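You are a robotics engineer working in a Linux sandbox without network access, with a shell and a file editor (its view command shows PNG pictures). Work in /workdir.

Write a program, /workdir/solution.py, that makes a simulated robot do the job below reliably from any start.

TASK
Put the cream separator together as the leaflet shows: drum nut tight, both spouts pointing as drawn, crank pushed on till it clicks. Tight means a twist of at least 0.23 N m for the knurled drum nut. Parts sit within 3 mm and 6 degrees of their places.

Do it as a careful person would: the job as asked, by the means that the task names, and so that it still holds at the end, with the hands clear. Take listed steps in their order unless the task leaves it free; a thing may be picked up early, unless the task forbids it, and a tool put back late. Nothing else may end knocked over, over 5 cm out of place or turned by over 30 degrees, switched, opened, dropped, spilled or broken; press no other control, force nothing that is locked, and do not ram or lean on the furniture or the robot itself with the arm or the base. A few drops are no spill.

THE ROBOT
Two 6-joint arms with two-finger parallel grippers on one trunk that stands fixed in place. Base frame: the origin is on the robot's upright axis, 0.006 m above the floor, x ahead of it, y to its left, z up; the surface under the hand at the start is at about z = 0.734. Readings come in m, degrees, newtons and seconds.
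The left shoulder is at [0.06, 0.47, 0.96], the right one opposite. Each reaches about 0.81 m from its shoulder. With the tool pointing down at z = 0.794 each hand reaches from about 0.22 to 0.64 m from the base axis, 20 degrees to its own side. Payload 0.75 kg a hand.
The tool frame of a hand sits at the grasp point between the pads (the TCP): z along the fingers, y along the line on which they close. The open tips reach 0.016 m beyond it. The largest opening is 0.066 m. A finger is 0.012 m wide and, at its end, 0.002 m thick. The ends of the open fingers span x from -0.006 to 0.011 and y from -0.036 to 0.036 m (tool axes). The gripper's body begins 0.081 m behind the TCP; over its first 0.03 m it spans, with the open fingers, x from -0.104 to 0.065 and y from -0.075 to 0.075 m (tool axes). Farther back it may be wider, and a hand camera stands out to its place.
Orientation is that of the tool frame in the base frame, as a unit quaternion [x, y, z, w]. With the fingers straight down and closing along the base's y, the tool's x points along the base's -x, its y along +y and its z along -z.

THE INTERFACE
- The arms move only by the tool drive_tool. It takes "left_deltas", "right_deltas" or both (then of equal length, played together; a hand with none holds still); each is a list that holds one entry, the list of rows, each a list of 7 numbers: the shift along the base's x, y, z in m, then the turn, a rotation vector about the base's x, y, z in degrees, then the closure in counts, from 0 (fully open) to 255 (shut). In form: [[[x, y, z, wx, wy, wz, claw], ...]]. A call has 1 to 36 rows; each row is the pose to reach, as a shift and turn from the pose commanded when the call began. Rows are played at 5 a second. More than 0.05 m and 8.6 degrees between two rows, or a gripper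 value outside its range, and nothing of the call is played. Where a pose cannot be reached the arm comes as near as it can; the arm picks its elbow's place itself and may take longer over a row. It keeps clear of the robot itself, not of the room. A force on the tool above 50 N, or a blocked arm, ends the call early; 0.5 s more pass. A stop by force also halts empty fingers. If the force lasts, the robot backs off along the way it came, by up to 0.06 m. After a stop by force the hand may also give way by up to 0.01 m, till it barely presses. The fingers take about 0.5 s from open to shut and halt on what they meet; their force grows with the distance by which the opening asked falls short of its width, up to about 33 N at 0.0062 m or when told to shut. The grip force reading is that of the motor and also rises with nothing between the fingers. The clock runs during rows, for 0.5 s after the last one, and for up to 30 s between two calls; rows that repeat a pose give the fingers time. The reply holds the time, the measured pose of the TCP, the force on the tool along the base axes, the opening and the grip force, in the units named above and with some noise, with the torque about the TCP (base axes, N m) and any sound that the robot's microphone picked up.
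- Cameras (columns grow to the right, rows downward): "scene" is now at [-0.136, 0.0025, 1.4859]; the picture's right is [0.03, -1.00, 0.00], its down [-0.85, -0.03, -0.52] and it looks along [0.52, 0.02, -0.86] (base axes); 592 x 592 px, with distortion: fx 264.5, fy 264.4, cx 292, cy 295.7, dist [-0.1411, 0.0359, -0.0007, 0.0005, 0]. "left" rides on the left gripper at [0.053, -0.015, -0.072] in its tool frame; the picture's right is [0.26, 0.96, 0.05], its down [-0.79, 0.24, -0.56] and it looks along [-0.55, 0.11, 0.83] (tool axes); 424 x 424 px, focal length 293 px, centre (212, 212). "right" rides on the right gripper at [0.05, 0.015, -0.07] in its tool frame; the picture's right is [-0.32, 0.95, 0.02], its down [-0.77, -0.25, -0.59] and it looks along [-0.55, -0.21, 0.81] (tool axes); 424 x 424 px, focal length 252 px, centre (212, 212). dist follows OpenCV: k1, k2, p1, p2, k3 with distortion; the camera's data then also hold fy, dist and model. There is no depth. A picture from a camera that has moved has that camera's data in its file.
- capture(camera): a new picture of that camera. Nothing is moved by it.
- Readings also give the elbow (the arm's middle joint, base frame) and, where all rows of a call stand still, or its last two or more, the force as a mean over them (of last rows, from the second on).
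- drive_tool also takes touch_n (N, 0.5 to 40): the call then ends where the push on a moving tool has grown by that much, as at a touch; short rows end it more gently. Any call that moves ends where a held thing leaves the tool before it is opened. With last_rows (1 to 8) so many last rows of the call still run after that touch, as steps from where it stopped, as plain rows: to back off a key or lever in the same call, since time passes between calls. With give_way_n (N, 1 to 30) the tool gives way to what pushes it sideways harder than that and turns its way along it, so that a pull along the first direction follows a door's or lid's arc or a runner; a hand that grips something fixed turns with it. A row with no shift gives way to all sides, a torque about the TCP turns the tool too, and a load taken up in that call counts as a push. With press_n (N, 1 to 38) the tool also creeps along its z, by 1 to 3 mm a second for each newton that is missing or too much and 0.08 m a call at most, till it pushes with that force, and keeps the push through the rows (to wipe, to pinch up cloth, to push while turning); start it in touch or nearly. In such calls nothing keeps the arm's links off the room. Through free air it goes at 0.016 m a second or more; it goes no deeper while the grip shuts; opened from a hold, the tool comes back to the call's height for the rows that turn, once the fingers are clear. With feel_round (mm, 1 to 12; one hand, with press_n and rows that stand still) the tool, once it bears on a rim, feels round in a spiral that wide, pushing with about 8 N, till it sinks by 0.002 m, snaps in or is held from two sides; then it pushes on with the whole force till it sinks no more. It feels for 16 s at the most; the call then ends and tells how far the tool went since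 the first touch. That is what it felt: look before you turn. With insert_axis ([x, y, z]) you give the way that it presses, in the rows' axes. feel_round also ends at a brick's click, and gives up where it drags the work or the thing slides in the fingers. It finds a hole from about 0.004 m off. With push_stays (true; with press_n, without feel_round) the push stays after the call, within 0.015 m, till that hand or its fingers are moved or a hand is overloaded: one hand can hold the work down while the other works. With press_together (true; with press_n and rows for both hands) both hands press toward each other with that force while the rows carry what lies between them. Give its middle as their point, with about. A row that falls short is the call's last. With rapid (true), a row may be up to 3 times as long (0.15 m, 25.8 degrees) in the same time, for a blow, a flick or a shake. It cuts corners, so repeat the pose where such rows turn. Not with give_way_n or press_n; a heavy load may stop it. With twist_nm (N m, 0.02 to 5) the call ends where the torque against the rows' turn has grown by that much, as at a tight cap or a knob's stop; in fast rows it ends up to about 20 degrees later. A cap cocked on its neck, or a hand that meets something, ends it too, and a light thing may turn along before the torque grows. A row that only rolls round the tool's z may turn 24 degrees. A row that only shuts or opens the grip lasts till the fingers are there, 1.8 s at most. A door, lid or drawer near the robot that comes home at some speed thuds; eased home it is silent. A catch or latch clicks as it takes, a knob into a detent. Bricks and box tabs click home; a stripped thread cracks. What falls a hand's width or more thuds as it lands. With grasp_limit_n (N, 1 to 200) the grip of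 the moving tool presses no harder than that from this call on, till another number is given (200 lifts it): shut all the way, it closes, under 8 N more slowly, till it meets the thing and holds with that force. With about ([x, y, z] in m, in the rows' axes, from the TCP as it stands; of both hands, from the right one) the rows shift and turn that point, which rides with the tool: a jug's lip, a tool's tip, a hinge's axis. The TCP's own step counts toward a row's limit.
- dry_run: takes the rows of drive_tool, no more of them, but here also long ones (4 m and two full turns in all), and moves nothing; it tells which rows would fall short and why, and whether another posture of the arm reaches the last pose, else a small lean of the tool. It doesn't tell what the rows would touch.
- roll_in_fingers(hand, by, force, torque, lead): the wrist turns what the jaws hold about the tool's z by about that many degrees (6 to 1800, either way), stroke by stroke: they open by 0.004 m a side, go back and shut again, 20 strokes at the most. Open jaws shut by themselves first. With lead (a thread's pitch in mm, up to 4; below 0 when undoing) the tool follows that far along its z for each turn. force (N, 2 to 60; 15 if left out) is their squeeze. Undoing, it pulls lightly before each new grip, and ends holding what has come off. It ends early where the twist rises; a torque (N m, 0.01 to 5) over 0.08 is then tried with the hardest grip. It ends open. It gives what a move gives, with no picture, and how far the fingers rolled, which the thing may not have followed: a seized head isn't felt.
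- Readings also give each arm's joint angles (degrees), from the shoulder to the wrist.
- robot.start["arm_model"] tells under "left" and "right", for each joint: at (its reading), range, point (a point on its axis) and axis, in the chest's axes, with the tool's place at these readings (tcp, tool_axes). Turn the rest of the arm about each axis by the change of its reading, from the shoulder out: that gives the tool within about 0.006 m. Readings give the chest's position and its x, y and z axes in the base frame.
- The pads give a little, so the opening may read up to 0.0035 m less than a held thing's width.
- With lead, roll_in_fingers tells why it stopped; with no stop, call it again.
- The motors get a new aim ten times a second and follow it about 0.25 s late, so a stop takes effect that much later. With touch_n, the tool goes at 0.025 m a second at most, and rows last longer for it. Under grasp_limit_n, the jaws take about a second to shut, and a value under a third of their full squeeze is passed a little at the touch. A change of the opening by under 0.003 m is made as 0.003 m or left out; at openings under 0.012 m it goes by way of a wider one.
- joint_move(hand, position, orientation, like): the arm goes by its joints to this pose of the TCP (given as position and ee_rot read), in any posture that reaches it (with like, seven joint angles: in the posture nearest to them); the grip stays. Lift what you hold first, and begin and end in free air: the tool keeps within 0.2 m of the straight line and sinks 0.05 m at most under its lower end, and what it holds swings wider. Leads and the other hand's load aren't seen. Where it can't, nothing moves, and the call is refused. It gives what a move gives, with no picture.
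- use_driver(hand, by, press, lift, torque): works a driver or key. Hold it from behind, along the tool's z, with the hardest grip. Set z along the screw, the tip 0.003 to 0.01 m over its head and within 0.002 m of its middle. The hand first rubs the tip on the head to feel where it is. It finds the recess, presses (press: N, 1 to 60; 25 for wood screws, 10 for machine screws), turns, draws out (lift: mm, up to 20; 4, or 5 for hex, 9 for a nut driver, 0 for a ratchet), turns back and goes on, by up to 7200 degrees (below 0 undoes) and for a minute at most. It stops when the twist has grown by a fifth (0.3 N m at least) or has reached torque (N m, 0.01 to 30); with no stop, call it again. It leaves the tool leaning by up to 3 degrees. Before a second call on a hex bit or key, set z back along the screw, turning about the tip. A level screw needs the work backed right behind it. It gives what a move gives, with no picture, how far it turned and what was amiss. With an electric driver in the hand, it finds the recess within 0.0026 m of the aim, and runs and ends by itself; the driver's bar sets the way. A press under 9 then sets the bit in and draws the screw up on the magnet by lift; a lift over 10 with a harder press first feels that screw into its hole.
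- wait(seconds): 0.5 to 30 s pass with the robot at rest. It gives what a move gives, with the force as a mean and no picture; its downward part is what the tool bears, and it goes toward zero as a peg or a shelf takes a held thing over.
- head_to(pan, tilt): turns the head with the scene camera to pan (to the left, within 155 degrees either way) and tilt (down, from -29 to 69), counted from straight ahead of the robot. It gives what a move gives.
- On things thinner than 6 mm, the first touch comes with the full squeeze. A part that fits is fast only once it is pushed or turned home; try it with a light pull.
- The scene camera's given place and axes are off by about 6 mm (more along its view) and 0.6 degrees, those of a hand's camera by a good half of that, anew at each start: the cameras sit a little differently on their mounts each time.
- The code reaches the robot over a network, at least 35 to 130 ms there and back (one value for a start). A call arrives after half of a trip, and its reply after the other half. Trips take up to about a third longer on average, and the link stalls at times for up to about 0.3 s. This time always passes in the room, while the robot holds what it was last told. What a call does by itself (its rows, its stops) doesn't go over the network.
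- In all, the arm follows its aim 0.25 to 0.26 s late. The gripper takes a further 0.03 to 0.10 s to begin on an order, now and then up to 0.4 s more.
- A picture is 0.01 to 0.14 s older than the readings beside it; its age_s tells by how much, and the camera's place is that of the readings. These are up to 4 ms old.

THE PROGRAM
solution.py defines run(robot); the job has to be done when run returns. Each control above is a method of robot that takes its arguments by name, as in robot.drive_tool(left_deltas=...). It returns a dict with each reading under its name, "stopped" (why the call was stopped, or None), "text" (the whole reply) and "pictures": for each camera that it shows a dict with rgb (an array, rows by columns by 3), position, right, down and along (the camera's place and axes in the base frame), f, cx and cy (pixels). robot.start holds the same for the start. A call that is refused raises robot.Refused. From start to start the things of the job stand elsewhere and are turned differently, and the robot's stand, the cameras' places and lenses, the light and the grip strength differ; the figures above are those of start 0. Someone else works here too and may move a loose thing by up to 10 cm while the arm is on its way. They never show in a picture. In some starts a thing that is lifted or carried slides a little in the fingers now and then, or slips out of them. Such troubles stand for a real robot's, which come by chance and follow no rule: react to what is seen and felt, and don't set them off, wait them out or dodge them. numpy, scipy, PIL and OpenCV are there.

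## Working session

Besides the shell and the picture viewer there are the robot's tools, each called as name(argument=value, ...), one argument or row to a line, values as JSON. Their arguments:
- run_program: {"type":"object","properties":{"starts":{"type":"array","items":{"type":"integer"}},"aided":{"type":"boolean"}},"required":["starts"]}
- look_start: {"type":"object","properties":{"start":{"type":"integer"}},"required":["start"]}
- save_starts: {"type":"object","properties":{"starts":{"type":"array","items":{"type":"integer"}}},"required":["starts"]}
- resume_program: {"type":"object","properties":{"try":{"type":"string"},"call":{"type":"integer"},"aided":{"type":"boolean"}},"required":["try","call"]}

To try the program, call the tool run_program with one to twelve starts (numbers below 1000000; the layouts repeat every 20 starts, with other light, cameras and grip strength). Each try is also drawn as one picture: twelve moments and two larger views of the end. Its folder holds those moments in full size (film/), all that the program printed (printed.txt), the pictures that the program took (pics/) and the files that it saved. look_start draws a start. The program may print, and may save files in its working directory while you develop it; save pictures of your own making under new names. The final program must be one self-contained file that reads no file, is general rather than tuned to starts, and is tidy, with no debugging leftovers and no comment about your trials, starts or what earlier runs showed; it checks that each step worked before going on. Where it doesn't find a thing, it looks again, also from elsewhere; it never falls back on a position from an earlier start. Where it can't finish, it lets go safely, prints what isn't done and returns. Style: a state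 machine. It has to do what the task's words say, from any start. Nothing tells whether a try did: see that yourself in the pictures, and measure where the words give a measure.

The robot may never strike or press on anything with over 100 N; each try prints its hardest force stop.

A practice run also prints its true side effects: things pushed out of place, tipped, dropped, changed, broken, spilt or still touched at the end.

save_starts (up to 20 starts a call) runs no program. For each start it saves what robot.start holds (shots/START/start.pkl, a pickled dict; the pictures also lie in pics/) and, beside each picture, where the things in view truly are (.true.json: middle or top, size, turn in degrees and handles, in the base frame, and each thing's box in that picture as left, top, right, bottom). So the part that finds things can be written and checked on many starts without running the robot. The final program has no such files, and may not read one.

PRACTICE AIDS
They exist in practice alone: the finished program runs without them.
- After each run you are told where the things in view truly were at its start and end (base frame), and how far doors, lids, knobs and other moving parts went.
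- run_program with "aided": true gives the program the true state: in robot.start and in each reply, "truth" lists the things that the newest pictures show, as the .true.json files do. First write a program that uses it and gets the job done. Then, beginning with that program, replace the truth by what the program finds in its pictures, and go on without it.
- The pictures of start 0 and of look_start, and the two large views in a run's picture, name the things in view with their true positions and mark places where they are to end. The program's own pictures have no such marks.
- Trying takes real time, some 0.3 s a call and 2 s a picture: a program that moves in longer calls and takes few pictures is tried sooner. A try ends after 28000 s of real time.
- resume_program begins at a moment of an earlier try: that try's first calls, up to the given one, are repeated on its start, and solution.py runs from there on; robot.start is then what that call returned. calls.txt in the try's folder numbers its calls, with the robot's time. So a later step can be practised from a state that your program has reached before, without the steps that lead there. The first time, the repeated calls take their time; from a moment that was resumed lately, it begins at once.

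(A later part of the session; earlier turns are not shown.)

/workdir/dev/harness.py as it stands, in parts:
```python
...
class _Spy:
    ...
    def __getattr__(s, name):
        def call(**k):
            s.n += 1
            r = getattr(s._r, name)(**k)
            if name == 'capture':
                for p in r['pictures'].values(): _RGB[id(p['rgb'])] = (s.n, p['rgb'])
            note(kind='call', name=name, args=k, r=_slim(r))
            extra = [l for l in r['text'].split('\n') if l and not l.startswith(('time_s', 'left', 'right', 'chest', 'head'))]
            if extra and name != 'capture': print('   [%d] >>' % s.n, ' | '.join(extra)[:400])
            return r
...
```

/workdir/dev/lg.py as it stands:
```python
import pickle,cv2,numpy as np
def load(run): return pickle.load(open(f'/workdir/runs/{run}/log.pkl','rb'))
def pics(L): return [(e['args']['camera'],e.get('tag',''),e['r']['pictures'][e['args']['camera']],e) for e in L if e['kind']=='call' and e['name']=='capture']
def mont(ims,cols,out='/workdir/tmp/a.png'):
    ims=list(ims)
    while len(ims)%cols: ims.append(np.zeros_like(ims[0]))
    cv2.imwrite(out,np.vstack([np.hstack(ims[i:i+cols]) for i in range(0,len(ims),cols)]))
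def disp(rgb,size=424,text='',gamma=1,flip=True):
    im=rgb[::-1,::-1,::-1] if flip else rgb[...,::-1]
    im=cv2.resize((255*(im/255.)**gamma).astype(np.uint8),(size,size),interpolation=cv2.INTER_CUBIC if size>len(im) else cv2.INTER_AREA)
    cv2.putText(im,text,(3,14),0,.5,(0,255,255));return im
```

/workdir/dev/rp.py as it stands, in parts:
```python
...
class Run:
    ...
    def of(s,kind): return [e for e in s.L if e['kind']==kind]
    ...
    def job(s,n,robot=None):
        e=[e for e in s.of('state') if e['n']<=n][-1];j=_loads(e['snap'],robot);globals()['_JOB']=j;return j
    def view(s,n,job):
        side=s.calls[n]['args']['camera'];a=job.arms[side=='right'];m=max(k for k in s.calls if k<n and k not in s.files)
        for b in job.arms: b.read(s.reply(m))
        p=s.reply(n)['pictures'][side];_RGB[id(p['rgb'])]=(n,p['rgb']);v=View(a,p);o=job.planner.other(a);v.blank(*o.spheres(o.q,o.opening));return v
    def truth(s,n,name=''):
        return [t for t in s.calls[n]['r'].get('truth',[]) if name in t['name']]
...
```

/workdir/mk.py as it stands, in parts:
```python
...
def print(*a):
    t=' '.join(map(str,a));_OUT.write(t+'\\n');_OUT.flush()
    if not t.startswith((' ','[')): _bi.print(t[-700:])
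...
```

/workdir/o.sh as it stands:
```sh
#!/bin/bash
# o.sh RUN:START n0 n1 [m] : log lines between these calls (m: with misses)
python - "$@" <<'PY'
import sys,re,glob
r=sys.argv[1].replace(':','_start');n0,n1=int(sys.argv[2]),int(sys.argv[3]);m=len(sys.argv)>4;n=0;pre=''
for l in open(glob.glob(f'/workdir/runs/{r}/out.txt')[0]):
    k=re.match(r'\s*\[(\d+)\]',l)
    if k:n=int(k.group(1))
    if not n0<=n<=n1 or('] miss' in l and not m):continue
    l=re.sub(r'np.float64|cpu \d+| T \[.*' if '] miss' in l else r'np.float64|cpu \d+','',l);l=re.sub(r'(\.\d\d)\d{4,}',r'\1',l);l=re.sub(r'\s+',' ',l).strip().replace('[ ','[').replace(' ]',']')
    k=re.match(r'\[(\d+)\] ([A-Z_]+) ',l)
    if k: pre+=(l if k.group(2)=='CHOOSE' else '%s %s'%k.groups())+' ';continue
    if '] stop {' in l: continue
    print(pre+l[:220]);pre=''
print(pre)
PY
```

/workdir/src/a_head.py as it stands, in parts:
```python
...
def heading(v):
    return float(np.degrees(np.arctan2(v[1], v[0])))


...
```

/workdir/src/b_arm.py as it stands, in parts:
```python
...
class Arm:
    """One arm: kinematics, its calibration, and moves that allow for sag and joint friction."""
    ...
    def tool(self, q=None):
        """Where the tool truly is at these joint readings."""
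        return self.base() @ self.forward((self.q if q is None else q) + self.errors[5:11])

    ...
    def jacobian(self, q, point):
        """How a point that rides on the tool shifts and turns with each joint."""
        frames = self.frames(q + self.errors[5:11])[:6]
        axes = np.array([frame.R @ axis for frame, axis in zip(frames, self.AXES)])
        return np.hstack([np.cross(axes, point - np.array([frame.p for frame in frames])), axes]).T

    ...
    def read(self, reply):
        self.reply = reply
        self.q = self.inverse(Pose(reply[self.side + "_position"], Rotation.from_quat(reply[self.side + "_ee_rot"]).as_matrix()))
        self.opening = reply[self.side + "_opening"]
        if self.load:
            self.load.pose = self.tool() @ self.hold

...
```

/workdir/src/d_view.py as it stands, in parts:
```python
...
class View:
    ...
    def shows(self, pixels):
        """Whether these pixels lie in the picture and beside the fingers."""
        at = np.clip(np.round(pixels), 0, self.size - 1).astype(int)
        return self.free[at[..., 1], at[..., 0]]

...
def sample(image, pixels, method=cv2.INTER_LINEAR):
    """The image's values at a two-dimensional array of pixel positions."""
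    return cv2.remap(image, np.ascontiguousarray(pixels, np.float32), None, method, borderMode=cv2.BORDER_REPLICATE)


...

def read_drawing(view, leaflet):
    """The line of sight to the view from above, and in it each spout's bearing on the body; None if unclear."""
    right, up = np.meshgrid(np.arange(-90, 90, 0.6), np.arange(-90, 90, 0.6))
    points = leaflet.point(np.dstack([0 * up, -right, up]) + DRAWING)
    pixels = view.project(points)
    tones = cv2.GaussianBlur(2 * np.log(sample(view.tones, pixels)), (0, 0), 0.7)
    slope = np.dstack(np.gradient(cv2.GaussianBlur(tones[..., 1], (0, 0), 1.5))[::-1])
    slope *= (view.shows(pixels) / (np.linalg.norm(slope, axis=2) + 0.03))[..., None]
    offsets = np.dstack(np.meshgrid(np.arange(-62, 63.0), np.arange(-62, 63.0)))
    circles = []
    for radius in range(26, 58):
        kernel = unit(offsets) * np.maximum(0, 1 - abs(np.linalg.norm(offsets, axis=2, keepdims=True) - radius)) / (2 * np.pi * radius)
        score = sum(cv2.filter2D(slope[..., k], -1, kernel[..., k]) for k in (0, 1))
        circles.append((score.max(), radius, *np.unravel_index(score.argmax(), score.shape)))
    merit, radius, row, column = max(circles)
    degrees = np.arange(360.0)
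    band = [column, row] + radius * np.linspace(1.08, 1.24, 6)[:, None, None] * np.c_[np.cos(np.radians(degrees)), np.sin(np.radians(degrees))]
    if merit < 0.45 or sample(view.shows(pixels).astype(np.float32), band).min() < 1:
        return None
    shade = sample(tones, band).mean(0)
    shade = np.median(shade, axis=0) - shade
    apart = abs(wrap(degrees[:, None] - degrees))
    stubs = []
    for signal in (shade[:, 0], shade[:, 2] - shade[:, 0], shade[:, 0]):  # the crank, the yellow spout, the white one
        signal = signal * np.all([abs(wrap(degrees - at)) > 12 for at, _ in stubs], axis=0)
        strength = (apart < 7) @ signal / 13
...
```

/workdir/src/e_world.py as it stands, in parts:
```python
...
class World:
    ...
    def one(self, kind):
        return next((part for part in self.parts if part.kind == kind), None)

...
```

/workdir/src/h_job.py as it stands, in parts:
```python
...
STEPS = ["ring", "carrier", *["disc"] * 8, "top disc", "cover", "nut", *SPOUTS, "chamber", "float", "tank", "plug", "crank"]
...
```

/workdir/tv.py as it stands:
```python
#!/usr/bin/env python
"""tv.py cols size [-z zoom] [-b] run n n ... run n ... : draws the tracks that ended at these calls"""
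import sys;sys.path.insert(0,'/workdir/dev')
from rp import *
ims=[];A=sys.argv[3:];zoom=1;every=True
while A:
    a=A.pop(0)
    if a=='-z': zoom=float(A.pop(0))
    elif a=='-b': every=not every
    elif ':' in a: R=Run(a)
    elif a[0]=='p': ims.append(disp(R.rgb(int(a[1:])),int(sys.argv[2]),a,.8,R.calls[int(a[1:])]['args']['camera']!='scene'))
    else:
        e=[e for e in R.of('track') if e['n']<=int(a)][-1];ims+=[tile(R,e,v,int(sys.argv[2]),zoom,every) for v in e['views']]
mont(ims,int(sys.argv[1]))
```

run_program(
  starts=[1,2,3,4,6,7,8,9],
  aided=true,
)

```text
start 1: the program ran to its end; ended at 721 s after 424 calls; force stops 2, the hardest at 50 N; side effects: none; picture: runs/027_start1/film.png
truly, at the start (base frame, m): rubber sealing ring middle [0.455, -0.168, 0.763], turned -86.0 degrees; disc carrier middle [0.351, 0.022, 0.784], turned -1.0 degrees; cone disc middle [0.266, 0.483, 0.784], turned 70.0 degrees; cone disc middle [0.272, 0.393, 0.784], turned -45.0 degrees; cone disc middle [0.278, 0.302, 0.784], turned 138.0 degrees; cone disc middle [0.284, 0.212, 0.784], turned -77.0 degrees; cone disc middle [0.356, 0.489, 0.784], turned 146.0 degrees; cone disc middle [0.362, 0.399, 0.784], turned 120.0 degrees; cone disc middle [0.368, 0.309, 0.784], turned 93.0 degrees; cone disc middle [0.374, 0.218, 0.784], turned 135.0 degrees; brass top disc middle [0.324, 0.623, 0.765], turned 34.0 degrees; drum cover middle [0.386, -0.444, 0.79], turned 81.0 degrees; white milk spout middle [0.561, 0.238, 0.786], turned 89.0 degrees; yellow cream spout middle [0.653, -0.112, 0.778], turned 81.0 degrees; float chamber middle [0.531, 0.41, 0.771], turned -101.0 degrees; red float middle [0.339, -0.201, 0.762], turned -40.0 degrees
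truly, at the end (base frame, m): rubber sealing ring middle [0.5, 0.053, 0.888], turned -156.0 degrees; disc carrier middle [0.501, 0.052, 0.926], turned -30.0 degrees; cone disc middle [0.501, 0.052, 0.905], turned 125.0 degrees; cone disc middle [0.501, 0.051, 0.91], turned 29.0 degrees; cone disc middle [0.501, 0.052, 0.914], turned -158.0 degrees; cone disc middle [0.501, 0.052, 0.919], turned -11.0 degrees; cone disc middle [0.501, 0.051, 0.923], turned 161.0 degrees; cone disc middle [0.501, 0.051, 0.928], turned 26.0 degrees; cone disc middle [0.501, 0.052, 0.933], turned 17.0 degrees; cone disc middle [0.501, 0.051, 0.937], turned -176.0 degrees; brass top disc middle [0.324, 0.623, 0.765], turned 34.0 degrees; drum cover middle [0.386, -0.444, 0.79], turned 81.0 degrees; white milk spout middle [0.561, 0.238, 0.786], turned 89.0 degrees; yellow cream spout middle [0.653, -0.112, 0.778], turned 81.0 degrees; float chamber middle [0.531, 0.41, 0.771], turned -101.0 degrees; red float middle [0.339, -0.201, 0.762], turned -40.0 degrees
grasp: stopped in row 2 (left hand): the force on the tool passed its limit at 50 N (the readings are from after the stop); the commanded pose is now the measured one
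grasp: stopped in row 2 (left hand): the force on the tool passed its limit at 50 N (the readings are from after the stop); the commanded pose is now the measured one
wall 775 cpu 55 calls 424

start 2: the program ran to its end; ended at 756 s after 469 calls; force stops 0; side effects: none; picture: runs/027_start2/film.png
truly, at the start (base frame, m): rubber sealing ring middle [0.466, -0.163, 0.747], turned -102.0 degrees; disc carrier middle [0.457, -0.073, 0.766], turned 19.0 degrees; cone disc middle [0.409, 0.501, 0.766], turned -82.0 degrees; cone disc middle [0.389, 0.418, 0.766], turned 1.0 degrees; cone disc middle [0.369, 0.334, 0.766], turned -5.0 degrees; cone disc middle [0.348, 0.25, 0.766], turned 169.0 degrees; cone disc middle [0.493, 0.481, 0.766], turned -66.0 degrees; cone disc middle [0.473, 0.397, 0.766], turned 82.0 degrees; cone disc middle [0.452, 0.314, 0.766], turned -9.0 degrees; cone disc middle [0.432, 0.23, 0.766], turned 124.0 degrees; brass top disc middle [0.575, 0.587, 0.748], turned -106.0 degrees; drum cover middle [0.294, -0.14, 0.771], turned -50.0 degrees; white milk spout middle [0.637, -0.115, 0.767], turned -86.0 degrees; yellow cream spout middle [0.59, 0.223, 0.761], turned -154.0 degrees; float chamber middle [0.681, 0.404, 0.754], turned -138.0 degrees; red float middle [0.304, -0.007, 0.745], turned 68.0 degrees
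truly, at the end (base frame, m): rubber sealing ring middle [0.515, 0.053, 0.865], turned -142.0 degrees; disc carrier middle [0.516, 0.053, 0.901], turned -35.0 degrees; cone disc middle [0.516, 0.053, 0.894], turned -67.0 degrees; cone disc middle [0.516, 0.052, 0.89], turned 69.0 degrees; cone disc middle [0.516, 0.053, 0.886], turned 36.0 degrees; cone disc middle [0.515, 0.053, 0.881], turned 105.0 degrees; cone disc middle [0.516, 0.053, 0.912], turned -60.0 degrees; cone disc middle [0.516, 0.053, 0.907], turned 98.0 degrees; cone disc middle [0.516, 0.053, 0.903], turned 16.0 degrees; cone disc middle [0.516, 0.053, 0.899], turned 162.0 degrees; brass top disc middle [0.516, 0.053, 0.921], turned -118.0 degrees; drum cover middle [0.295, -0.14, 0.771], turned -50.0 degrees; white milk spout middle [0.637, -0.115, 0.767], turned -86.0 degrees; yellow cream spout middle [0.59, 0.223, 0.761], turned -154.0 degrees; float chamber middle [0.681, 0.404, 0.754], turned -138.0 degrees; red float middle [0.304, -0.007, 0.745], turned 68.0 degrees
grasp: the fingers have missed the cover
grasp: the fingers have missed the cover
wall 792 cpu 53 calls 469

start 3: the program ran to its end; ended at 1011 s after 588 calls; force stops 2, the hardest at 50 N; side effects: none; picture: runs/027_start3/film.png
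truly, at the start (base frame, m): rubber sealing ring middle [0.329, -0.338, 0.758], turned -106.0 degrees; disc carrier middle [0.367, -0.007, 0.778], turned -61.0 degrees; cone disc middle [0.312, 0.482, 0.778], turned 3.0 degrees; cone disc middle [0.317, 0.393, 0.778], turned -75.0 degrees; cone disc middle [0.322, 0.304, 0.778], turned 22.0 degrees; cone disc middle [0.327, 0.215, 0.778], turned 126.0 degrees; cone disc middle [0.401, 0.487, 0.778], turned -139.0 degrees; cone disc middle [0.406, 0.398, 0.778], turned -145.0 degrees; cone disc middle [0.411, 0.309, 0.778], turned -116.0 degrees; cone disc middle [0.416, 0.22, 0.778], turned -49.0 degrees; brass top disc middle [0.404, 0.116, 0.759], turned -163.0 degrees; drum cover middle [0.343, -0.106, 0.784], turned -62.0 degrees; white milk spout middle [0.669, -0.142, 0.78], turned 76.0 degrees; yellow cream spout middle [0.674, 0.124, 0.773], turned -88.0 degrees; float chamber middle [0.552, 0.319, 0.766], turned -53.0 degrees; red float middle [0.609, 0.442, 0.757], turned 109.0 degrees
truly, at the end (base frame, m): rubber sealing ring middle [0.52, 0.023, 0.881], turned -36.0 degrees; drum cover middle [0.519, 0.024, 0.923], turned -72.0 degrees; white milk spout middle [0.669, -0.142, 0.78], turned 76.0 degrees; yellow cream spout middle [0.674, 0.124, 0.773], turned -88.0 degrees; float chamber middle [0.552, 0.319, 0.766], turned -53.0 degrees; red float middle [0.609, 0.442, 0.757], turned 109.0 degrees; milk tank middle [0.53, -0.406, 0.791], turned -8.0 degrees; white tap plug middle [0.332, -0.254, 0.805], turned -79.0 degrees; knurled drum nut middle [0.519, 0.024, 0.979], turned -38.0 degrees; crank handle middle [0.462, -0.154, 0.757], turned -174.0 degrees; plug holder middle [0.33, -0.232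, 0.763], turned -75.0 degrees; ring rest middle [0.331, -0.342, 0.75], turned -98.0 degrees; leaflet middle [0.838, 0.455, 0.868], turned -88.0 degrees; drying board middle [0.364, 0.351, 0.768], turned -87.0 degrees
grasp: the fingers have missed the cover
carry: stopped in row 9 (left hand): the force on the tool passed its limit at 50 N (the readings are from after the stop); the commanded pose is now the measured one
engage: stopped in row 2 (left hand): the force on the tool passed its limit at 50 N (the readings are from after the stop); the commanded pose is now the measured one
carry: stopped in row 7 (left hand): the held thing left the tool; the commanded pose is now the measured one
wall 985 cpu 72 calls 588

start 4: the program ran to its end; ended at 639 s after 345 calls; force stops 0; side effects: none; picture: runs/027_start4/film.png
truly, at the start (base frame, m): rubber sealing ring middle [0.466, -0.284, 0.759], turned 96.0 degrees; disc carrier middle [0.458, -0.178, 0.777], turned 68.0 degrees; cone disc middle [0.433, 0.353, 0.777], turned -27.0 degrees; cone disc middle [0.408, 0.272, 0.777], turned -138.0 degrees; cone disc middle [0.384, 0.192, 0.777], turned -75.0 degrees; cone disc middle [0.359, 0.111, 0.777], turned -20.0 degrees; cone disc middle [0.514, 0.328, 0.777], turned 15.0 degrees; cone disc middle [0.489, 0.248, 0.777], turned -84.0 degrees; cone disc middle [0.465, 0.167, 0.777], turned -85.0 degrees; cone disc middle [0.44, 0.086, 0.777], turned 168.0 degrees; brass top disc middle [0.609, 0.37, 0.759], turned 142.0 degrees; drum cover middle [0.358, -0.192, 0.782], turned 68.0 degrees; white milk spout middle [0.616, 0.058, 0.779], turned 57.0 degrees; yellow cream spout middle [0.708, -0.172, 0.772], turned 28.0 degrees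; float chamber middle [0.739, 0.288, 0.765], turned 100.0 degrees; red float middle [0.386, -0.012, 0.757], turned 34.0 degrees
truly, at the end (base frame, m): rubber sealing ring middle [0.518, -0.085, 0.874], turned 16.0 degrees; disc carrier middle [0.518, -0.084, 0.909], turned 24.0 degrees; cone disc middle [0.518, -0.084, 0.903], turned 38.0 degrees; cone disc middle [0.408, 0.272, 0.777], turned -138.0 degrees; cone disc middle [0.518, -0.085, 0.899], turned -129.0 degrees; cone disc middle [0.518, -0.084, 0.89], turned -15.0 degrees; cone disc middle [0.518, -0.084, 0.908], turned 61.0 degrees; cone disc middle [0.489, 0.248, 0.777], turned -84.0 degrees; cone disc middle [0.465, 0.167, 0.777], turned -85.0 degrees; cone disc middle [0.518, -0.084, 0.895], turned 175.0 degrees; brass top disc middle [0.609, 0.37, 0.759], turned 142.0 degrees; drum cover middle [0.358, -0.192, 0.782], turned 68.0 degrees; white milk spout middle [0.616, 0.058, 0.779], turned 57.0 degrees; yellow cream spout middle [0.708, -0.172, 0.772], turned 28.0 degrees; float chamber middle [0.739, 0.288, 0.765], turned 100.0 degrees; red float middle [0.386, -0.012, 0.757], turned 34.0 degrees
wall 616 cpu 50 calls 345

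start 6: the program ran to its end; ended at 747 s after 453 calls; force stops 0; side effects: none; picture: runs/027_start6/film.png
truly, at the start (base frame, m): rubber sealing ring middle [0.391, -0.095, 0.761], turned -82.0 degrees; disc carrier middle [0.333, 0.331, 0.779], turned -20.0 degrees; cone disc middle [0.242, 0.669, 0.779], turned 132.0 degrees; cone disc middle [0.241, 0.584, 0.779], turned -117.0 degrees; cone disc middle [0.24, 0.498, 0.779], turned -80.0 degrees; cone disc middle [0.239, 0.412, 0.779], turned 119.0 degrees; cone disc middle [0.328, 0.668, 0.779], turned 124.0 degrees; cone disc middle [0.327, 0.583, 0.779], turned -40.0 degrees; cone disc middle [0.326, 0.497, 0.779], turned 18.0 degrees; cone disc middle [0.325, 0.411, 0.779], turned -50.0 degrees; brass top disc middle [0.299, 0.826, 0.76], turned 175.0 degrees; drum cover middle [0.266, 0.236, 0.784], turned -174.0 degrees; white milk spout middle [0.622, 0.327, 0.78], turned -164.0 degrees; yellow cream spout middle [0.629, 0.056, 0.773], turned 68.0 degrees; float chamber middle [0.53, 0.515, 0.767], turned -82.0 degrees; red float middle [0.338, 0.176, 0.758], turned -11.0 degrees
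truly, at the end (base frame, m): rubber sealing ring middle [0.471, 0.265, 0.878], turned -108.0 degrees; disc carrier middle [0.472, 0.265, 0.913], turned -11.0 degrees; cone disc middle [0.472, 0.265, 0.907], turned -22.0 degrees; cone disc middle [0.472, 0.264, 0.902], turned 90.0 degrees; cone disc middle [0.472, 0.264, 0.898], turned -173.0 degrees; cone disc middle [0.472, 0.264, 0.894], turned 46.0 degrees; cone disc middle [0.471, 0.265, 0.919], turned -93.0 degrees; cone disc middle [0.472, 0.264, 0.915], turned -15.0 degrees; cone disc middle [0.472, 0.265, 0.911], turned -64.0 degrees; brass top disc middle [0.471, 0.265, 0.934], turned 111.0 degrees; drum cover middle [0.265, 0.236, 0.784], turned -174.0 degrees; white milk spout middle [0.622, 0.327, 0.78], turned -164.0 degrees; yellow cream spout middle [0.629, 0.056, 0.773], turned 68.0 degrees; float chamber middle [0.53, 0.515, 0.767], turned -82.0 degrees; red float middle [0.338, 0.176, 0.758], turned -11.0 degrees; milk tank middle [0.588, -0.202, 0.791], turned 87.0 degrees
grasp: the fingers have missed the cover
grasp: the fingers have missed the cover
wall 804 cpu 61 calls 453

start 7: the program ran to its end; ended at 208 s after 88 calls; force stops 0; side effects: none; picture: runs/027_start7/film.png
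truly, at the start (base frame, m): rubber sealing ring middle [0.427, -0.02, 0.749], turned 77.0 degrees; disc carrier middle [0.348, -0.065, 0.766], turned -156.0 degrees; cone disc middle [0.248, 0.447, 0.766], turned -160.0 degrees; cone disc middle [0.258, 0.364, 0.766], turned 60.0 degrees; cone disc middle [0.267, 0.281, 0.766], turned -170.0 degrees; cone disc middle [0.276, 0.198, 0.766], turned 107.0 degrees; cone disc middle [0.331, 0.456, 0.766], turned 45.0 degrees; cone disc middle [0.341, 0.373, 0.766], turned -44.0 degrees; cone disc middle [0.35, 0.29, 0.766], turned -136.0 degrees; cone disc middle [0.359, 0.207, 0.766], turned -63.0 degrees; brass top disc middle [0.45, 0.686, 0.749], turned -83.0 degrees; drum cover middle [0.362, 0.112, 0.772], turned -77.0 degrees; white milk spout middle [0.514, 0.32, 0.768], turned 111.0 degrees; yellow cream spout middle [0.649, -0.037, 0.761], turned 18.0 degrees; float chamber middle [0.562, 0.489, 0.754], turned -178.0 degrees; milk tank middle [0.651, -0.322, 0.778], turned -22.0 degrees
truly, at the end (base frame, m): rubber sealing ring middle [0.427, -0.02, 0.749], turned 77.0 degrees; disc carrier middle [0.348, -0.065, 0.766], turned -156.0 degrees; cone disc middle [0.248, 0.447, 0.766], turned -160.0 degrees; cone disc middle [0.258, 0.364, 0.766], turned 60.0 degrees; cone disc middle [0.267, 0.281, 0.766], turned -170.0 degrees; cone disc middle [0.276, 0.198, 0.766], turned 107.0 degrees; cone disc middle [0.331, 0.456, 0.766], turned 45.0 degrees; cone disc middle [0.341, 0.373, 0.766], turned -44.0 degrees; cone disc middle [0.35, 0.29, 0.766], turned -136.0 degrees; cone disc middle [0.359, 0.207, 0.766], turned -63.0 degrees; brass top disc middle [0.45, 0.686, 0.749], turned -83.0 degrees;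 drum cover middle [0.362, 0.112, 0.772], turned -77.0 degrees; white milk spout middle [0.514, 0.32, 0.768], turned 111.0 degrees; yellow cream spout middle [0.649, -0.037, 0.761], turned 18.0 degrees; float chamber middle [0.562, 0.489, 0.754], turned -178.0 degrees; red float middle [0.56, 0.141, 0.746], turned 130.0 degrees
Giving up: too many tries to read the leaflet.
wall 255 cpu 38 calls 88

start 8: the program ran to its end; ended at 753 s after 455 calls; force stops 0; side effects: none; picture: runs/027_start8/film.png
truly, at the start (base frame, m): rubber sealing ring middle [0.434, -0.209, 0.75], turned -97.0 degrees; disc carrier middle [0.325, 0.096, 0.77], turned 140.0 degrees; cone disc middle [0.396, 0.469, 0.77], turned 125.0 degrees; cone disc middle [0.382, 0.378, 0.77], turned -108.0 degrees; cone disc middle [0.368, 0.288, 0.77], turned -44.0 degrees; cone disc middle [0.353, 0.197, 0.77], turned 129.0 degrees; cone disc middle [0.487, 0.455, 0.77], turned -49.0 degrees; cone disc middle [0.473, 0.364, 0.77], turned 140.0 degrees; cone disc middle [0.458, 0.273, 0.77], turned -163.0 degrees; cone disc middle [0.444, 0.183, 0.77], turned 110.0 degrees; brass top disc middle [0.697, 0.603, 0.751], turned -161.0 degrees; drum cover middle [0.377, -0.041, 0.776], turned 137.0 degrees; white milk spout middle [0.609, -0.19, 0.772], turned 79.0 degrees; yellow cream spout middle [0.622, 0.241, 0.764], turned 66.0 degrees; float chamber middle [0.613, 0.465, 0.757], turned -12.0 degrees; red float middle [0.414, 0.078, 0.748], turned 145.0 degrees
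truly, at the end (base frame, m): rubber sealing ring middle [0.51, 0.036, 0.876], turned -116.0 degrees; disc carrier middle [0.511, 0.035, 0.914], turned -160.0 degrees; cone disc middle [0.51, 0.036, 0.907], turned 168.0 degrees; cone disc middle [0.511, 0.035, 0.902], turned -54.0 degrees; cone disc middle [0.511, 0.035, 0.898], turned -118.0 degrees; cone disc middle [0.511, 0.035, 0.893], turned 91.0 degrees; cone disc middle [0.511, 0.035, 0.926], turned -44.0 degrees; cone disc middle [0.511, 0.035, 0.921], turned 156.0 degrees; cone disc middle [0.511, 0.035, 0.916], turned -140.0 degrees; cone disc middle [0.511, 0.035, 0.912], turned 153.0 degrees; brass top disc middle [0.51, 0.035, 0.936], turned 165.0 degrees; drum cover middle [0.378, -0.04, 0.776], turned 137.0 degrees; white milk spout middle [0.609, -0.19, 0.772], turned 79.0 degrees; yellow cream spout middle [0.622, 0.241, 0.764], turned 66.0 degrees; float chamber middle [0.613, 0.465, 0.757], turned -12.0 degrees; red float middle [0.414, 0.078, 0.748], turned 145.0 degrees
grasp: the fingers have missed the cover
grasp: the fingers have missed the cover
wall 780 cpu 54 calls 455

start 9: the program ran to its end; ended at 940 s after 529 calls; force stops 0; side effects: none; picture: runs/027_start9/film.png
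truly, at the start (base frame, m): rubber sealing ring middle [0.521, -0.074, 0.748], turned 103.0 degrees; disc carrier middle [0.307, 0.09, 0.765], turned -60.0 degrees; cone disc middle [0.295, 0.522, 0.765], turned -47.0 degrees; cone disc middle [0.305, 0.439, 0.765], turned 84.0 degrees; cone disc middle [0.315, 0.357, 0.765], turned 81.0 degrees; cone disc middle [0.326, 0.275, 0.765], turned -20.0 degrees; cone disc middle [0.377, 0.532, 0.765], turned 72.0 degrees; cone disc middle [0.387, 0.45, 0.765], turned 149.0 degrees; cone disc middle [0.398, 0.367, 0.765], turned 25.0 degrees; cone disc middle [0.408, 0.285, 0.765], turned 63.0 degrees; brass top disc middle [0.4, 0.182, 0.748], turned 31.0 degrees; drum cover middle [0.331, -0.17, 0.77], turned 13.0 degrees; white milk spout middle [0.581, 0.249, 0.767], turned -161.0 degrees; yellow cream spout middle [0.669, -0.018, 0.76], turned 113.0 degrees; float chamber middle [0.531, 0.5, 0.754], turned -80.0 degrees; red float middle [0.484, 0.605, 0.745], turned 98.0 degrees
truly, at the end (base frame, m): rubber sealing ring middle [0.506, 0.089, 0.861], turned 73.0 degrees; drum cover middle [0.506, 0.089, 0.9], turned 12.0 degrees; white milk spout middle [0.581, 0.249, 0.767], turned -161.0 degrees; yellow cream spout middle [0.669, -0.018, 0.76], turned 113.0 degrees; float chamber middle [0.531, 0.5, 0.754], turned -80.0 degrees; red float middle [0.484, 0.605, 0.745], turned 98.0 degrees; milk tank middle [0.692, -0.368, 0.777], turned -123.0 degrees; white tap plug middle [0.398, -0.022, 0.79], turned -144.0 degrees; knurled drum nut middle [0.507, 0.088, 0.952], turned 76.0 degrees; crank handle middle [0.406, -0.238, 0.745], turned 164.0 degrees; ring rest middle [0.521, -0.074, 0.74], turned -77.0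 degrees; plug holder middle [0.398, -0.022, 0.751], turned -61.0 degrees; leaflet middle [0.805, 0.459, 0.866], turned -92.0 degrees; drying board middle [0.352, 0.403, 0.756], turned -83.0 degrees
carry: stopped in row 6 (left hand): the held thing left the tool; the commanded pose is now the measured one
wall 921 cpu 66 calls 529
```

```bash
cd /workdir && for s in 1 2 3 4 6 7 8 9; do echo "== $s"; grep -E 'bearings|drawing' runs/027_start$s/out.txt | sed -E 's/np.float(64|32)//g; s/(\.[0-9]{2})[0-9]+/\1/g; s/array//g' | cut -c1-170 | head -5; done; ./o.sh 027:9 470 530
```

```text
== 1
   [60] drawing {'merit': (0.83), 'radius': 51, 'stubs': [[-0.12, 0.88], [268.98, 0.47], [180.47, 0.28]]}
   [62] drawing {'merit': (0.82), 'radius': 53, 'stubs': [[0.49, 0.92], [269.0, 0.44], [179.15, 0.25]]}
   [62] bearings {'a': ([ 88.7, 178.5]), 'b': ([ 90.6, 179.1])}
== 2
   [60] drawing {'merit': (0.80), 'radius': 46, 'stubs': [[0.3, 0.81], [270.3, 0.35], [179.61, 0.23]]}
   [62] drawing {'merit': (0.79), 'radius': 46, 'stubs': [[0.73, 0.88], [269.36, 0.38], [179.25, 0.17]]}
   [62] bearings {'a': ([ 88.5, 178.6]), 'b': ([ 89.3, 180. ])}
== 3
   [60] drawing {'merit': (0.81), 'radius': 51, 'stubs': [[0.32, 0.84], [269.76, 0.48], [179.87, 0.26]]}
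   [62] drawing {'merit': (0.83), 'radius': 55, 'stubs': [[0.45, 0.93], [270.09, 0.56], [179.53, 0.2]]}
   [62] bearings {'a': ([ 89.1, 179.6]), 'b': ([ 89.6, 179.4])}
== 4
   [60] drawing {'merit': (0.80), 'radius': 43, 'stubs': [[0.45, 0.77], [269.01, 0.48], [178.91, 0.19]]}
   [62] drawing {'merit': (0.83), 'radius': 42, 'stubs': [[-0.39, 0.78], [269.1, 0.58], [95.31, 0.2]]}
   [64] drawing {'merit': (0.75), 'radius': 43, 'stubs': [[0.1, 0.73], [269.34, 0.37], [178.41, 0.16]]}
   [64] bearings {'a': ([ 88.3, 179.2]), 'b': ([ 88.5, 178.6])}
== 6
   [60] drawing {'merit': (0.82), 'radius': 47, 'stubs': [[358.26, 0.9], [267.55, 0.42], [176.9, 0.26]]}
   [64] drawing {'merit': (0.80), 'radius': 46, 'stubs': [[356.74, 0.99], [267.76, 0.38], [176.8, 0.21]]}
   [64] bearings {'a': ([  90.1, -179. ]), 'b': ([ 88.6, 179.3])}
== 7
== 8
   [60] drawing {'merit': (0.80), 'radius': 46, 'stubs': [[1.01, 0.87], [270.53, 0.39], [179.95, 0.25]]}
   [62] drawing {'merit': (0.82), 'radius': 48, 'stubs': [[0.75, 0.94], [270.49, 0.42], [179.65, 0.21]]}
   [62] bearings {'a': ([ 88.9, 179.7]), 'b': ([ 88.9, 179.5])}
== 9
   [60] drawing {'merit': (0.82), 'radius': 48, 'stubs': [[358.8, 0.84], [268.4, 0.41], [178.38, 0.24]]}
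   [62] drawing {'merit': (0.80), 'radius': 49, 'stubs': [[359.42, 0.83], [268.35, 0.44], [178.31, 0.19]]}
   [62] bearings {'a': ([ 88.9, 178.9]), 'b': ([ 89.6, 179.6])}
470 CARRY 471 ALIGN track nut [474, 473] merit 72 72 72 moved [0.6 -0.5 -0.1] [-0.1 0.1 -0.6] on body [-0.9 -0.6 250.7]
474 LOWER 478 ENGAGE track nut [483, 484] merit 72 72 73 73 moved [-0.5 1.9 0.6] [1.2 -0.1 -0.4] on body [-0.3 0.4 225.5]
484 LIFT 485 CARRY [486] >> stopped in row 6 (left hand): the held thing left the tool; the commanded pose is now the measured one
carry: stopped in row 6 (left hand): the held thing left the tool; the commanded pose is now the measured one
486 RECOVER [490] CHOOSE 12 nut 490 SEARCH find nut 28 2 2 [0.518, -0.044]
[497] CHOOSE 12 nut 497 SEARCH find nut 39 33 27 [0.495, -0.079]
[529] CHOOSE 12 nut plan 1.45 right lean 15 q [46. -24. 51. -16. 53. 51.] [57. -41. 85. -0. 30. -7.]
529 APPROACH wall 921 calls 529
```

```bash
cd /workdir && ./o.sh 027:9 475 486 m;  ./o.sh 027:3 440 560 | grep -v find | cut -c1-200; cd dev; python - <<'E'
from rp import *
R=Run('027:9')
for n in range(478,491):
    c=R.calls[n];print(n,c['name'][:5],c['r']['left_position'],c['r']['left_force'],c['r']['left_ft_torque'][2],[(t['centre'],t['yaw']) for t in R.truth(n,'nut')])
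E
```

```text
[475] miss [-0.3 0.9 0.6] 0.3deg open 28.4 F [24. -2.4 2.5]
[476] miss [0.1 0.9 -2.9] 0.5deg open 28.4 F [3.1 0.4 5.3]
[477] miss [0.4 0.9 0.] 0.5deg open 28.4 F [1.3 0.7 5.8]
[478] miss [0.6 0.5 -0.6] 0.4deg open 28.6 F [2.6 0.5 5.7]
478 ENGAGE [479] miss [0.4 0.3 -0.4] 0.4deg open 27.9 F [20.9 1.2 1.6]
[480] miss [0.3 0.3 2.5] 0.3deg open 27.9 F [21.3 0.8 3.7]
[481] miss [0.5 0.3 5.3] 0.8deg open 27.9 F [8.1 1.1 16.8]
track nut [483, 484] merit 72 72 73 73 moved [-0.5 1.9 0.6] [1.2 -0.1 -0.4] on body [-0.3 0.4 225.5]
484 LIFT 485 CARRY [486] >> stopped in row 6 (left hand): the held thing left the tool; the commanded pose is now the measured one
carry: stopped in row 6 (left hand): the held thing left the tool; the commanded pose is now the measured one
486 RECOVER 
[440] CHOOSE 11 cover plan 0.41 left lean 45 q [-70. -33. 64. 50. 28. -69.] [-43. -48. 62. -8. 31. 11.]
440 APPROACH track cover [442] merit 69 69 68 moved [0.7 0.1 0.] [-0. -0. -0.] on body
442 GRASP grasp: the fingers have missed the cover
[461] CHOOSE 11 cover plan 0.41 left lean 45 q [-70. -33. 64. 50. 28. -69.] [-43. -48. 62. -8. 31. 11.]
461 APPROACH track cover [465] merit 72 71 72 72 moved [0.2 -1.8 -1.] [-0. -0. -0.] on body
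465 GRASP 472 LIFT 473 CARRY 474 ALIGN track cover [477, 476] merit 61 60 60 58 moved [0. 1.5 1.1] [-0.2 -0.5 -0.] on body [-3.8 1.1 252.5]
477 LOWER track cover [482, 483] merit 69 66 63 66 moved [0.4 1.1 -0.5] [0.1 0. -0.] on body [-1.2 1.7 168.9]
491 RELEASE 494 VERIFY track cover [495, 496] merit 66 65 66 65 38 21 17 moved [2.2 -1.4 -0.5] [-0.9 -1.9 0.] on body [2.2 -1.5 137.2]
track cover [495, 496, 498] merit 62 61 63 30 17 15 moved [1.8 -1. -0.3] [-0.7 -1.9 0.] on body [1.7 -1.1 137.3]
[498] CHOOSE 12 nut plan 0.80 left lean 35 q [-52. -40. 89. -62. 29. 100.] [-43. -43. 47. -5. 52. 7.]
498 APPROACH track nut [501] merit 82 82 82 moved [-0.1 0.1 -0.] [-0. -0. 0.] on body
501 GRASP 507 LIFT 508 CARRY 510 ALIGN track nut [513, 512] merit 75 74 74 moved [0. 1. 0.8] [0.8 -0.2 -0.] on body [0.6 5.2 250.3]
513 LOWER 520 ENGAGE track nut [525, 526] merit 71 71 71 71 moved [0.2 2. 0.] [1.2 -0.1 -1.5] on body [0.5 0.3 226.4]
526 LIFT 527 CARRY [528] >> stops so far: 1, the hardest at 50 N | stopped in row 9 (left hand): the force on the tool passed its limit at 50 N (the readings are from after the stop); the commanded po
carry: stopped in row 9 (left hand): the force on the tool passed its limit at 50 N (the readings are from after the stop); the commanded pose is now the measured one
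528 RECOVER [529] >> stops so far: 1, the hardest at 50 N
529 CARRY [530] >> stops so far: 1, the hardest at 50 N
530 ALIGN track nut [532, 531] merit 67 66 66 66 moved [0.8 -0.6 -0.7] [-2.3 -2.3 -0.] on body [-0.6 0.3 226.4]
532 LOWER [533] >> stops so far: 1, the hardest at 50 N
[534] >> stops so far: 1, the hardest at 50 N
[535] >> stops so far: 1, the hardest at 50 N
[536] >> stops so far: 1, the hardest at 50 N
[537] >> stops so far: 1, the hardest at 50 N
[538] >> stops so far: 1, the hardest at 50 N
[539] >> stops so far: 1, the hardest at 50 N
[540] >> stops so far: 1, the hardest at 50 N
[541] >> stops so far: 1, the hardest at 50 N
[542] >> stops so far: 1, the hardest at 50 N
542 ENGAGE [543] >> stops so far: 2, the hardest at 50 N | stopped in row 2 (left hand): the force on the tool passed its limit at 50 N (the readings are from after the stop); the commanded pose is no
engage: stopped in row 2 (left hand): the force on the tool passed its limit at 50 N (the readings are from after the stop); the commanded pose is now the measured one
543 RECOVER [544] >> stops so far: 2, the hardest at 50 N
544 LIFT [545] >> stops so far: 2, the hardest at 50 N
545 CARRY [546] >> stops so far: 2, the hardest at 50 N | stopped in row 7 (left hand): the held thing left the tool; the commanded pose is now the measured one
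carry: stopped in row 7 (left hand): the held thing left the tool; the commanded pose is now the measured one
546 RECOVER [547] >> stops so far: 2, the hardest at 50 N
[548] >> stops so far: 2, the hardest at 50 N
[549] >> stops so far: 2, the hardest at 50 N
[550] >> stops so far: 2, the hardest at 50 N
[550] CHOOSE 12 nut 550 SEARCH [551] >> stops so far: 2, the hardest at 50 N
[552] >> stops so far: 2, the hardest at 50 N
[554] >> stops so far: 2, the hardest at 50 N
[556] >> stops so far: 2, the hardest at 50 N
[557] CHOOSE 12 nut 557 SEARCH [558] >> stops so far: 2, the hardest at 50 N
[560] >> stops so far: 2, the hardest at 50 N

478 drive [0.5074, 0.0929, 0.9708] [2.3, -1.3, 5.7] -0.02 []
479 drive [0.5072, 0.0929, 0.9679] [16.7, -12.6, 1.6] -0.04 []
480 drive [0.5071, 0.093, 0.9678] [16.7, -13.2, 3.7] -0.03 []
481 drive [0.5073, 0.0929, 0.9676] [6.9, -4.4, 16.8] 0.04 []
482 drive [0.5076, 0.0917, 0.9713] [-10.9, 6.7, 2.8] 0.13 []Traceback (most recent call last):
  File "<stdin>", line 4, in <module>
KeyError: 'left_position'
```

```bash
cd /workdir && sed -i "s/not l.startswith(('time_s', 'left', 'right', 'chest', 'head'))/not l.startswith(('time_s', 'left', 'right', 'chest', 'head', 'stops so', 'stopped in'))/" dev/harness.py && sed -i "s/    if '\] stop {' in l: continue/    if '] stop {' in l or '>> stops so far' in l: continue/" o.sh && ./o.sh 027:1 388 405 m; ./o.sh 027:4 270 345 | grep -E 'CHOOSE|VERIFY' | cut -c1-200; cd dev; python - <<'E'
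from rp import *
for s in (2,3,6,8,9):
    R=Run('027:%d'%s);st=R.of('state');sc=R.job(200).world.scale
    print(s,round(sc,3),[(STEPS[e['done']][:5],e['state'][0],round(min(R.calls[e['n']]['r'][s+'_opening'] for s in('left','right'))*1e3/sc,1)) for e in st if e['state'] in('lift','recover') and e['done'] in(0,1,2,10,11,12) and 'left_opening' in R.calls[e['n']]['r']])
R=Run('027:7');J=R.job(80);print(J.world.one('leaflet').pose.p.round(3).tolist(),heading(J.world.one('leaflet').pose.R[:,0]),[t for n in R.calls for t in R.truth(n,'leaflet')][:1]);print([n for n in R.files if n>57])
E
cd ..; ./tv.py 3 500 027:7 p4 p60 p62
```

```text
[388] miss [0.4 0.1 -3.4] 1.0deg open 57.4 F [4.6 0.4 6.2]
[389] miss [0.7 -0. -1.5] 0.9deg open 57.4 F [4.3 0.7 5.9]
[390] miss [-0.3 -0.4 -2.] 1.0deg open 57.4 F [5. -0.1 5.9]
[391] miss [1.7 -0.2 4.] 0.3deg open 57.4 F [13.7 -0.7 14.4]
[392] miss [1.7 -0. 3.8] 0.4deg open 57.4 F [15.9 -0.4 15.6]
[393] miss [1.7 0.1 3.8] 0.8deg open 57.4 F [12.4 -0.5 15.2]
393 RELEASE 395 VERIFY track disc [396, 397] merit 59 59 59 25 10 -1 moved [0.7 -1. 0.1] [-0.3 -0.2 -0.] on body [0.6 -1. 174.1]
[397] CHOOSE 10 top disc plan 0.51 left lean 35 q [54. -61. 129. -65. 36. 142.] [-44. -52. 64. -2. 39. 2.]
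397 APPROACH track top disc [400] merit 81 81 81 moved [-0.5 1.6 1.3] [0. -0. 0.] on body
400 GRASP [402] miss [-5.2 -2.4 3.4] 1.8deg open 44.1 F [-21.3 -20.1 23.6]
[403] miss [-3.3 -3.4 -0.9] 0.6deg open 44.1 F [-30. -24.6 23.5]
[404] miss [-2.5 0. -1.9] 1.2deg open 44.1 F [-27.4 -23.2 23.5]
[405] miss [-0.9 -0.4 -1.5] 1.7deg open 44.1 F [-26.6 -21.1 21.1]

296 RELEASE 298 VERIFY track disc [299, 300] merit 56 56 56 15 -9 -3 5 9 moved [0.2 -0.1 0.1] [0. 0.1 0.] on body [0.3 0. 160.7]
[300] CHOOSE 7 disc plan 1.44 left lean 55 q [8. -18. 49. -59. 79. 117.] [-51. -29. 44. 18. 23. -27.]
[309] CHOOSE 7 disc 309 SEARCH find disc 25 25 25 23 1 0 [0.274, -0.43]
[341] CHOOSE 7 disc 341 SEARCH find disc 11 1 [0.605, 0.369]
[345] CHOOSE 7 disc 345 SEARCH wall 616 calls 345
2 0.972 [('ring', 'l', np.float64(6.2)), ('carri', 'l', np.float64(19.8)), ('disc', 'l', np.float64(57.2)), ('top d', 'l', np.float64(28.0)), ('cover', 'r', np.float64(40.3)), ('cover', 'r', np.float64(40.3))]
3 1.007 [('ring', 'l', np.float64(6.2)), ('carri', 'l', np.float64(20.1)), ('disc', 'l', np.float64(56.8)), ('top d', 'l', np.float64(27.6)), ('cover', 'r', np.float64(40.4)), ('cover', 'l', np.float64(40.0)), ('nut', 'l', np.float64(31.1)), ('nut', 'r', np.float64(30.2)), ('nut', 'r', np.float64(30.0)), ('nut', 'l', np.float64(30.0)), ('nut', 'r', np.float64(0.0))]
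6 0.969 [('ring', 'l', np.float64(6.3)), ('carri', 'l', np.float64(20.1)), ('disc', 'l', np.float64(56.8)), ('top d', 'l', np.float64(27.4)), ('cover', 'r', np.float64(40.7)), ('cover', 'r', np.float64(40.7))]
8 1.037 [('ring', 'l', np.float64(6.2)), ('carri', 'l', np.float64(20.5)), ('disc', 'l', np.float64(57.1)), ('top d', 'l', np.float64(28.0)), ('cover', 'r', np.float64(40.4)), ('cover', 'r', np.float64(40.5))]
9 0.937 [('ring', 'l', np.float64(5.9)), ('carri', 'l', np.float64(20.2)), ('disc', 'l', np.float64(56.8)), ('top d', 'l', np.float64(27.8)), ('cover', 'l', np.float64(39.7)), ('nut', 'l', np.float64(30.5)), ('nut', 'r', np.float64(0.0))]
[0.704, 0.576, 0.735] 9.999999999989999 []
[88, 86, 84, 82, 80, 78, 76, 74, 72, 70, 68, 66, 64, 62, 60]
```

View /workdir/tmp/a.png

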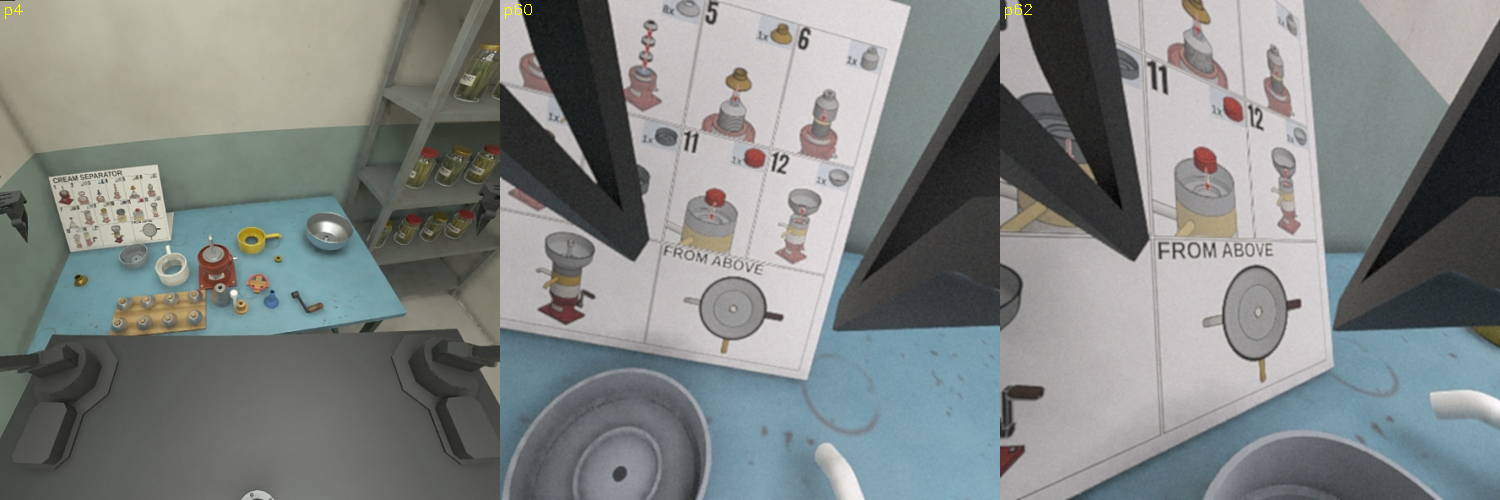

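```bash
cd /workdir/dev; cat > t16.py <<'E'
from rp import *
import rp,inspect
src=open('/workdir/src/d_view.py').read();src=src[src.index('def read_drawing'):].replace('    degrees = np.arange(360.0)','    print(merit,radius,row,column);cv2.imwrite("/workdir/tmp/a.png",np.clip(np.exp(tones)[::-1,:,::-1]*255,0,255).astype(np.uint8));degrees = np.arange(360.0)').replace('    if merit < 0.45','    print(sample(view.shows(pixels).astype(np.float32), band).min())\n    if merit < 0.45')
exec(src)
R=Run('027:7');J=R.job(59)
for n in (60,62,64): print(read_drawing(R.view(n,J),J.world.one('leaflet')))
E
python t16.py; cat > t17.py <<'E'
from rp import *
class S: pass
np.set_printoptions(precision=2)
ALL=[]
for run in ['027:%d'%k for k in(1,2,3,4,6,8,9)]:
  R=Run(run);s=S();s.start=R.L[0]['r']
  for side in('left','right'):
    a=Arm(s,side);D=[];q0=a.q
    for n,c in R.calls.items():
        if side+'_deltas' not in c['args']: continue
        a.read(c['r']);Jc=a.jacobian(a.q,a.tool().p);W=np.r_[c['r'][side+'_force'],c['r'][side+'_ft_torque']]
        D.append(np.r_[a.q,a.q-q0,W,Jc.T@W]);q0=a.q
    D=np.array(D);ALL.append(D)
    if side=='left':print(run,'tau90',np.percentile(abs(D[:,18:]),80,axis=0),'F',np.percentile(np.linalg.norm(D[:,12:15],axis=1),[50,90,100]))
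D=np.vstack(ALL);F=np.linalg.norm(D[:,12:15],axis=1)
for k in np.argsort(-F)[:60:4]: print(np.degrees(D[k,:6]).round(),D[k,12:15],D[k,15:18],D[k,18:])
pickle.dump(ALL,open('/workdir/tmp/fr.pkl','wb'))
E
python t17.py
```

```text
0.4180668 44 251 88
1.0
None
0.2825359 55 262 162
1.0
None
0.33593643 37 254 41
1.0
None
027:1 tau90 [0.73 3.38 5.01 0.35 3.01 0.06] F [ 8.82 23.02 45.39]
027:2 tau90 [0.65 2.8  4.07 0.33 2.48 0.07] F [ 8.87 19.18 25.62]
027:3 tau90 [0.75 3.09 4.19 0.41 2.66 0.06] F [ 8.97 21.32 44.38]
027:4 tau90 [1.13 3.08 3.92 0.37 3.06 0.05] F [ 8.32 21.83 28.83]
027:6 tau90 [0.47 2.15 3.03 0.27 1.38 0.05] F [ 6.05 15.65 24.31]
027:8 tau90 [0.87 3.28 4.42 0.52 2.97 0.07] F [ 9.3  21.62 29.67]
027:9 tau90 [0.69 2.89 4.16 0.35 2.57 0.05] F [ 8.39 18.96 27.74]
[ 58. -67. 129. -57.  41. 135.] [-10.1 -37.5  23.5] [ 4.07 -0.51  1.34] [-5.72 -4.4   8.87  1.18  4.37  0.96]
[ 58. -67. 129. -58.  40. 137.] [ -6.  -32.5  22.8] [ 4.13 -0.43  1.48] [-5.17 -5.21  6.18  0.53  3.44  0.9 ]
[-43. -42.  43.  -5.  56.   6.] [ 27.2 -26.3  -1. ] [ 0.53  0.23 -0.02] [-0.02  2.58 -5.42  0.11 -5.66  0.11]
[ 62. -72. 128. -47.  49. 131.] [ 16.2 -16.8 -25.7] [ 0.66  0.41 -0.2 ] [-6.46  6.82  6.5   0.47  0.68  0.33]
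[ 63. -38.  21. -15. 101.  -7.] [-11.7 -26.8 -11.6] [ 0.29 -0.08  0.03] [-2.42  3.72  6.39 -0.14  5.73  0.05]
[ 49. -40.  40.  17.  48. -23.] [19.6 22.4  4.3] [-0.33  0.13  0.06] [-1.16 -0.98 -5.81  0.09 -4.64 -0.05]
[ 31. -49.  36.  14.  91. -69.] [22.8 14.7 11. ] [-0.27  0.26  0.01] [-0.92 -2.63 -6.67  0.27 -5.38  0.06]
[-41. -48.  34.  -5. 105.   4.] [-19.7  16.5 -12.6] [-0.33 -0.22 -0.05] [-0.67  3.24  6.46 -0.09  4.72  0.08]
[-43. -49.  34.  -3. 102.   4.] [-18.8  17.6 -12. ] [-0.27 -0.18 -0.05] [-0.33  2.92  6.41 -0.02  4.93  0.06]
[ 50. -37.  41.   9.  41. -11.] [18.3 21.1  3.1] [-0.32  0.22  0.05] [-0.82 -0.9  -5.34  0.01 -3.96 -0.02]
[-41. -46.  51.   3.  63. -14.] [-13.1  12.7 -20.9] [-0.44 -0.22 -0.07] [ 0.67 11.6  11.19 -0.25  4.47 -0.03]
[-44. -48.  46.  -1.  55.   1.] [ 18.7 -19.1   6.1] [0.16 0.32 0.03] [-0.37 -1.38 -6.18 -0.26 -4.64 -0.1 ]
[-38. -46.  32. -10. 111.   5.] [-19.1  15.2 -11.3] [-0.27 -0.16  0.  ] [-0.7   2.73  5.69  0.07  4.3   0.06]
[-55. -45.  30.   2.  92. -48.] [-13.3  19.5 -12.1] [-0.21 -0.26 -0.03] [0.39 3.99 6.47 0.13 4.8  0.04]
[-44. -45.  42.  -0.  66.   0.] [-17.5  18.   -8.1] [-0.32 -0.22 -0.01] [ 0.5   3.09  6.81  0.09  4.81 -0.03]
```

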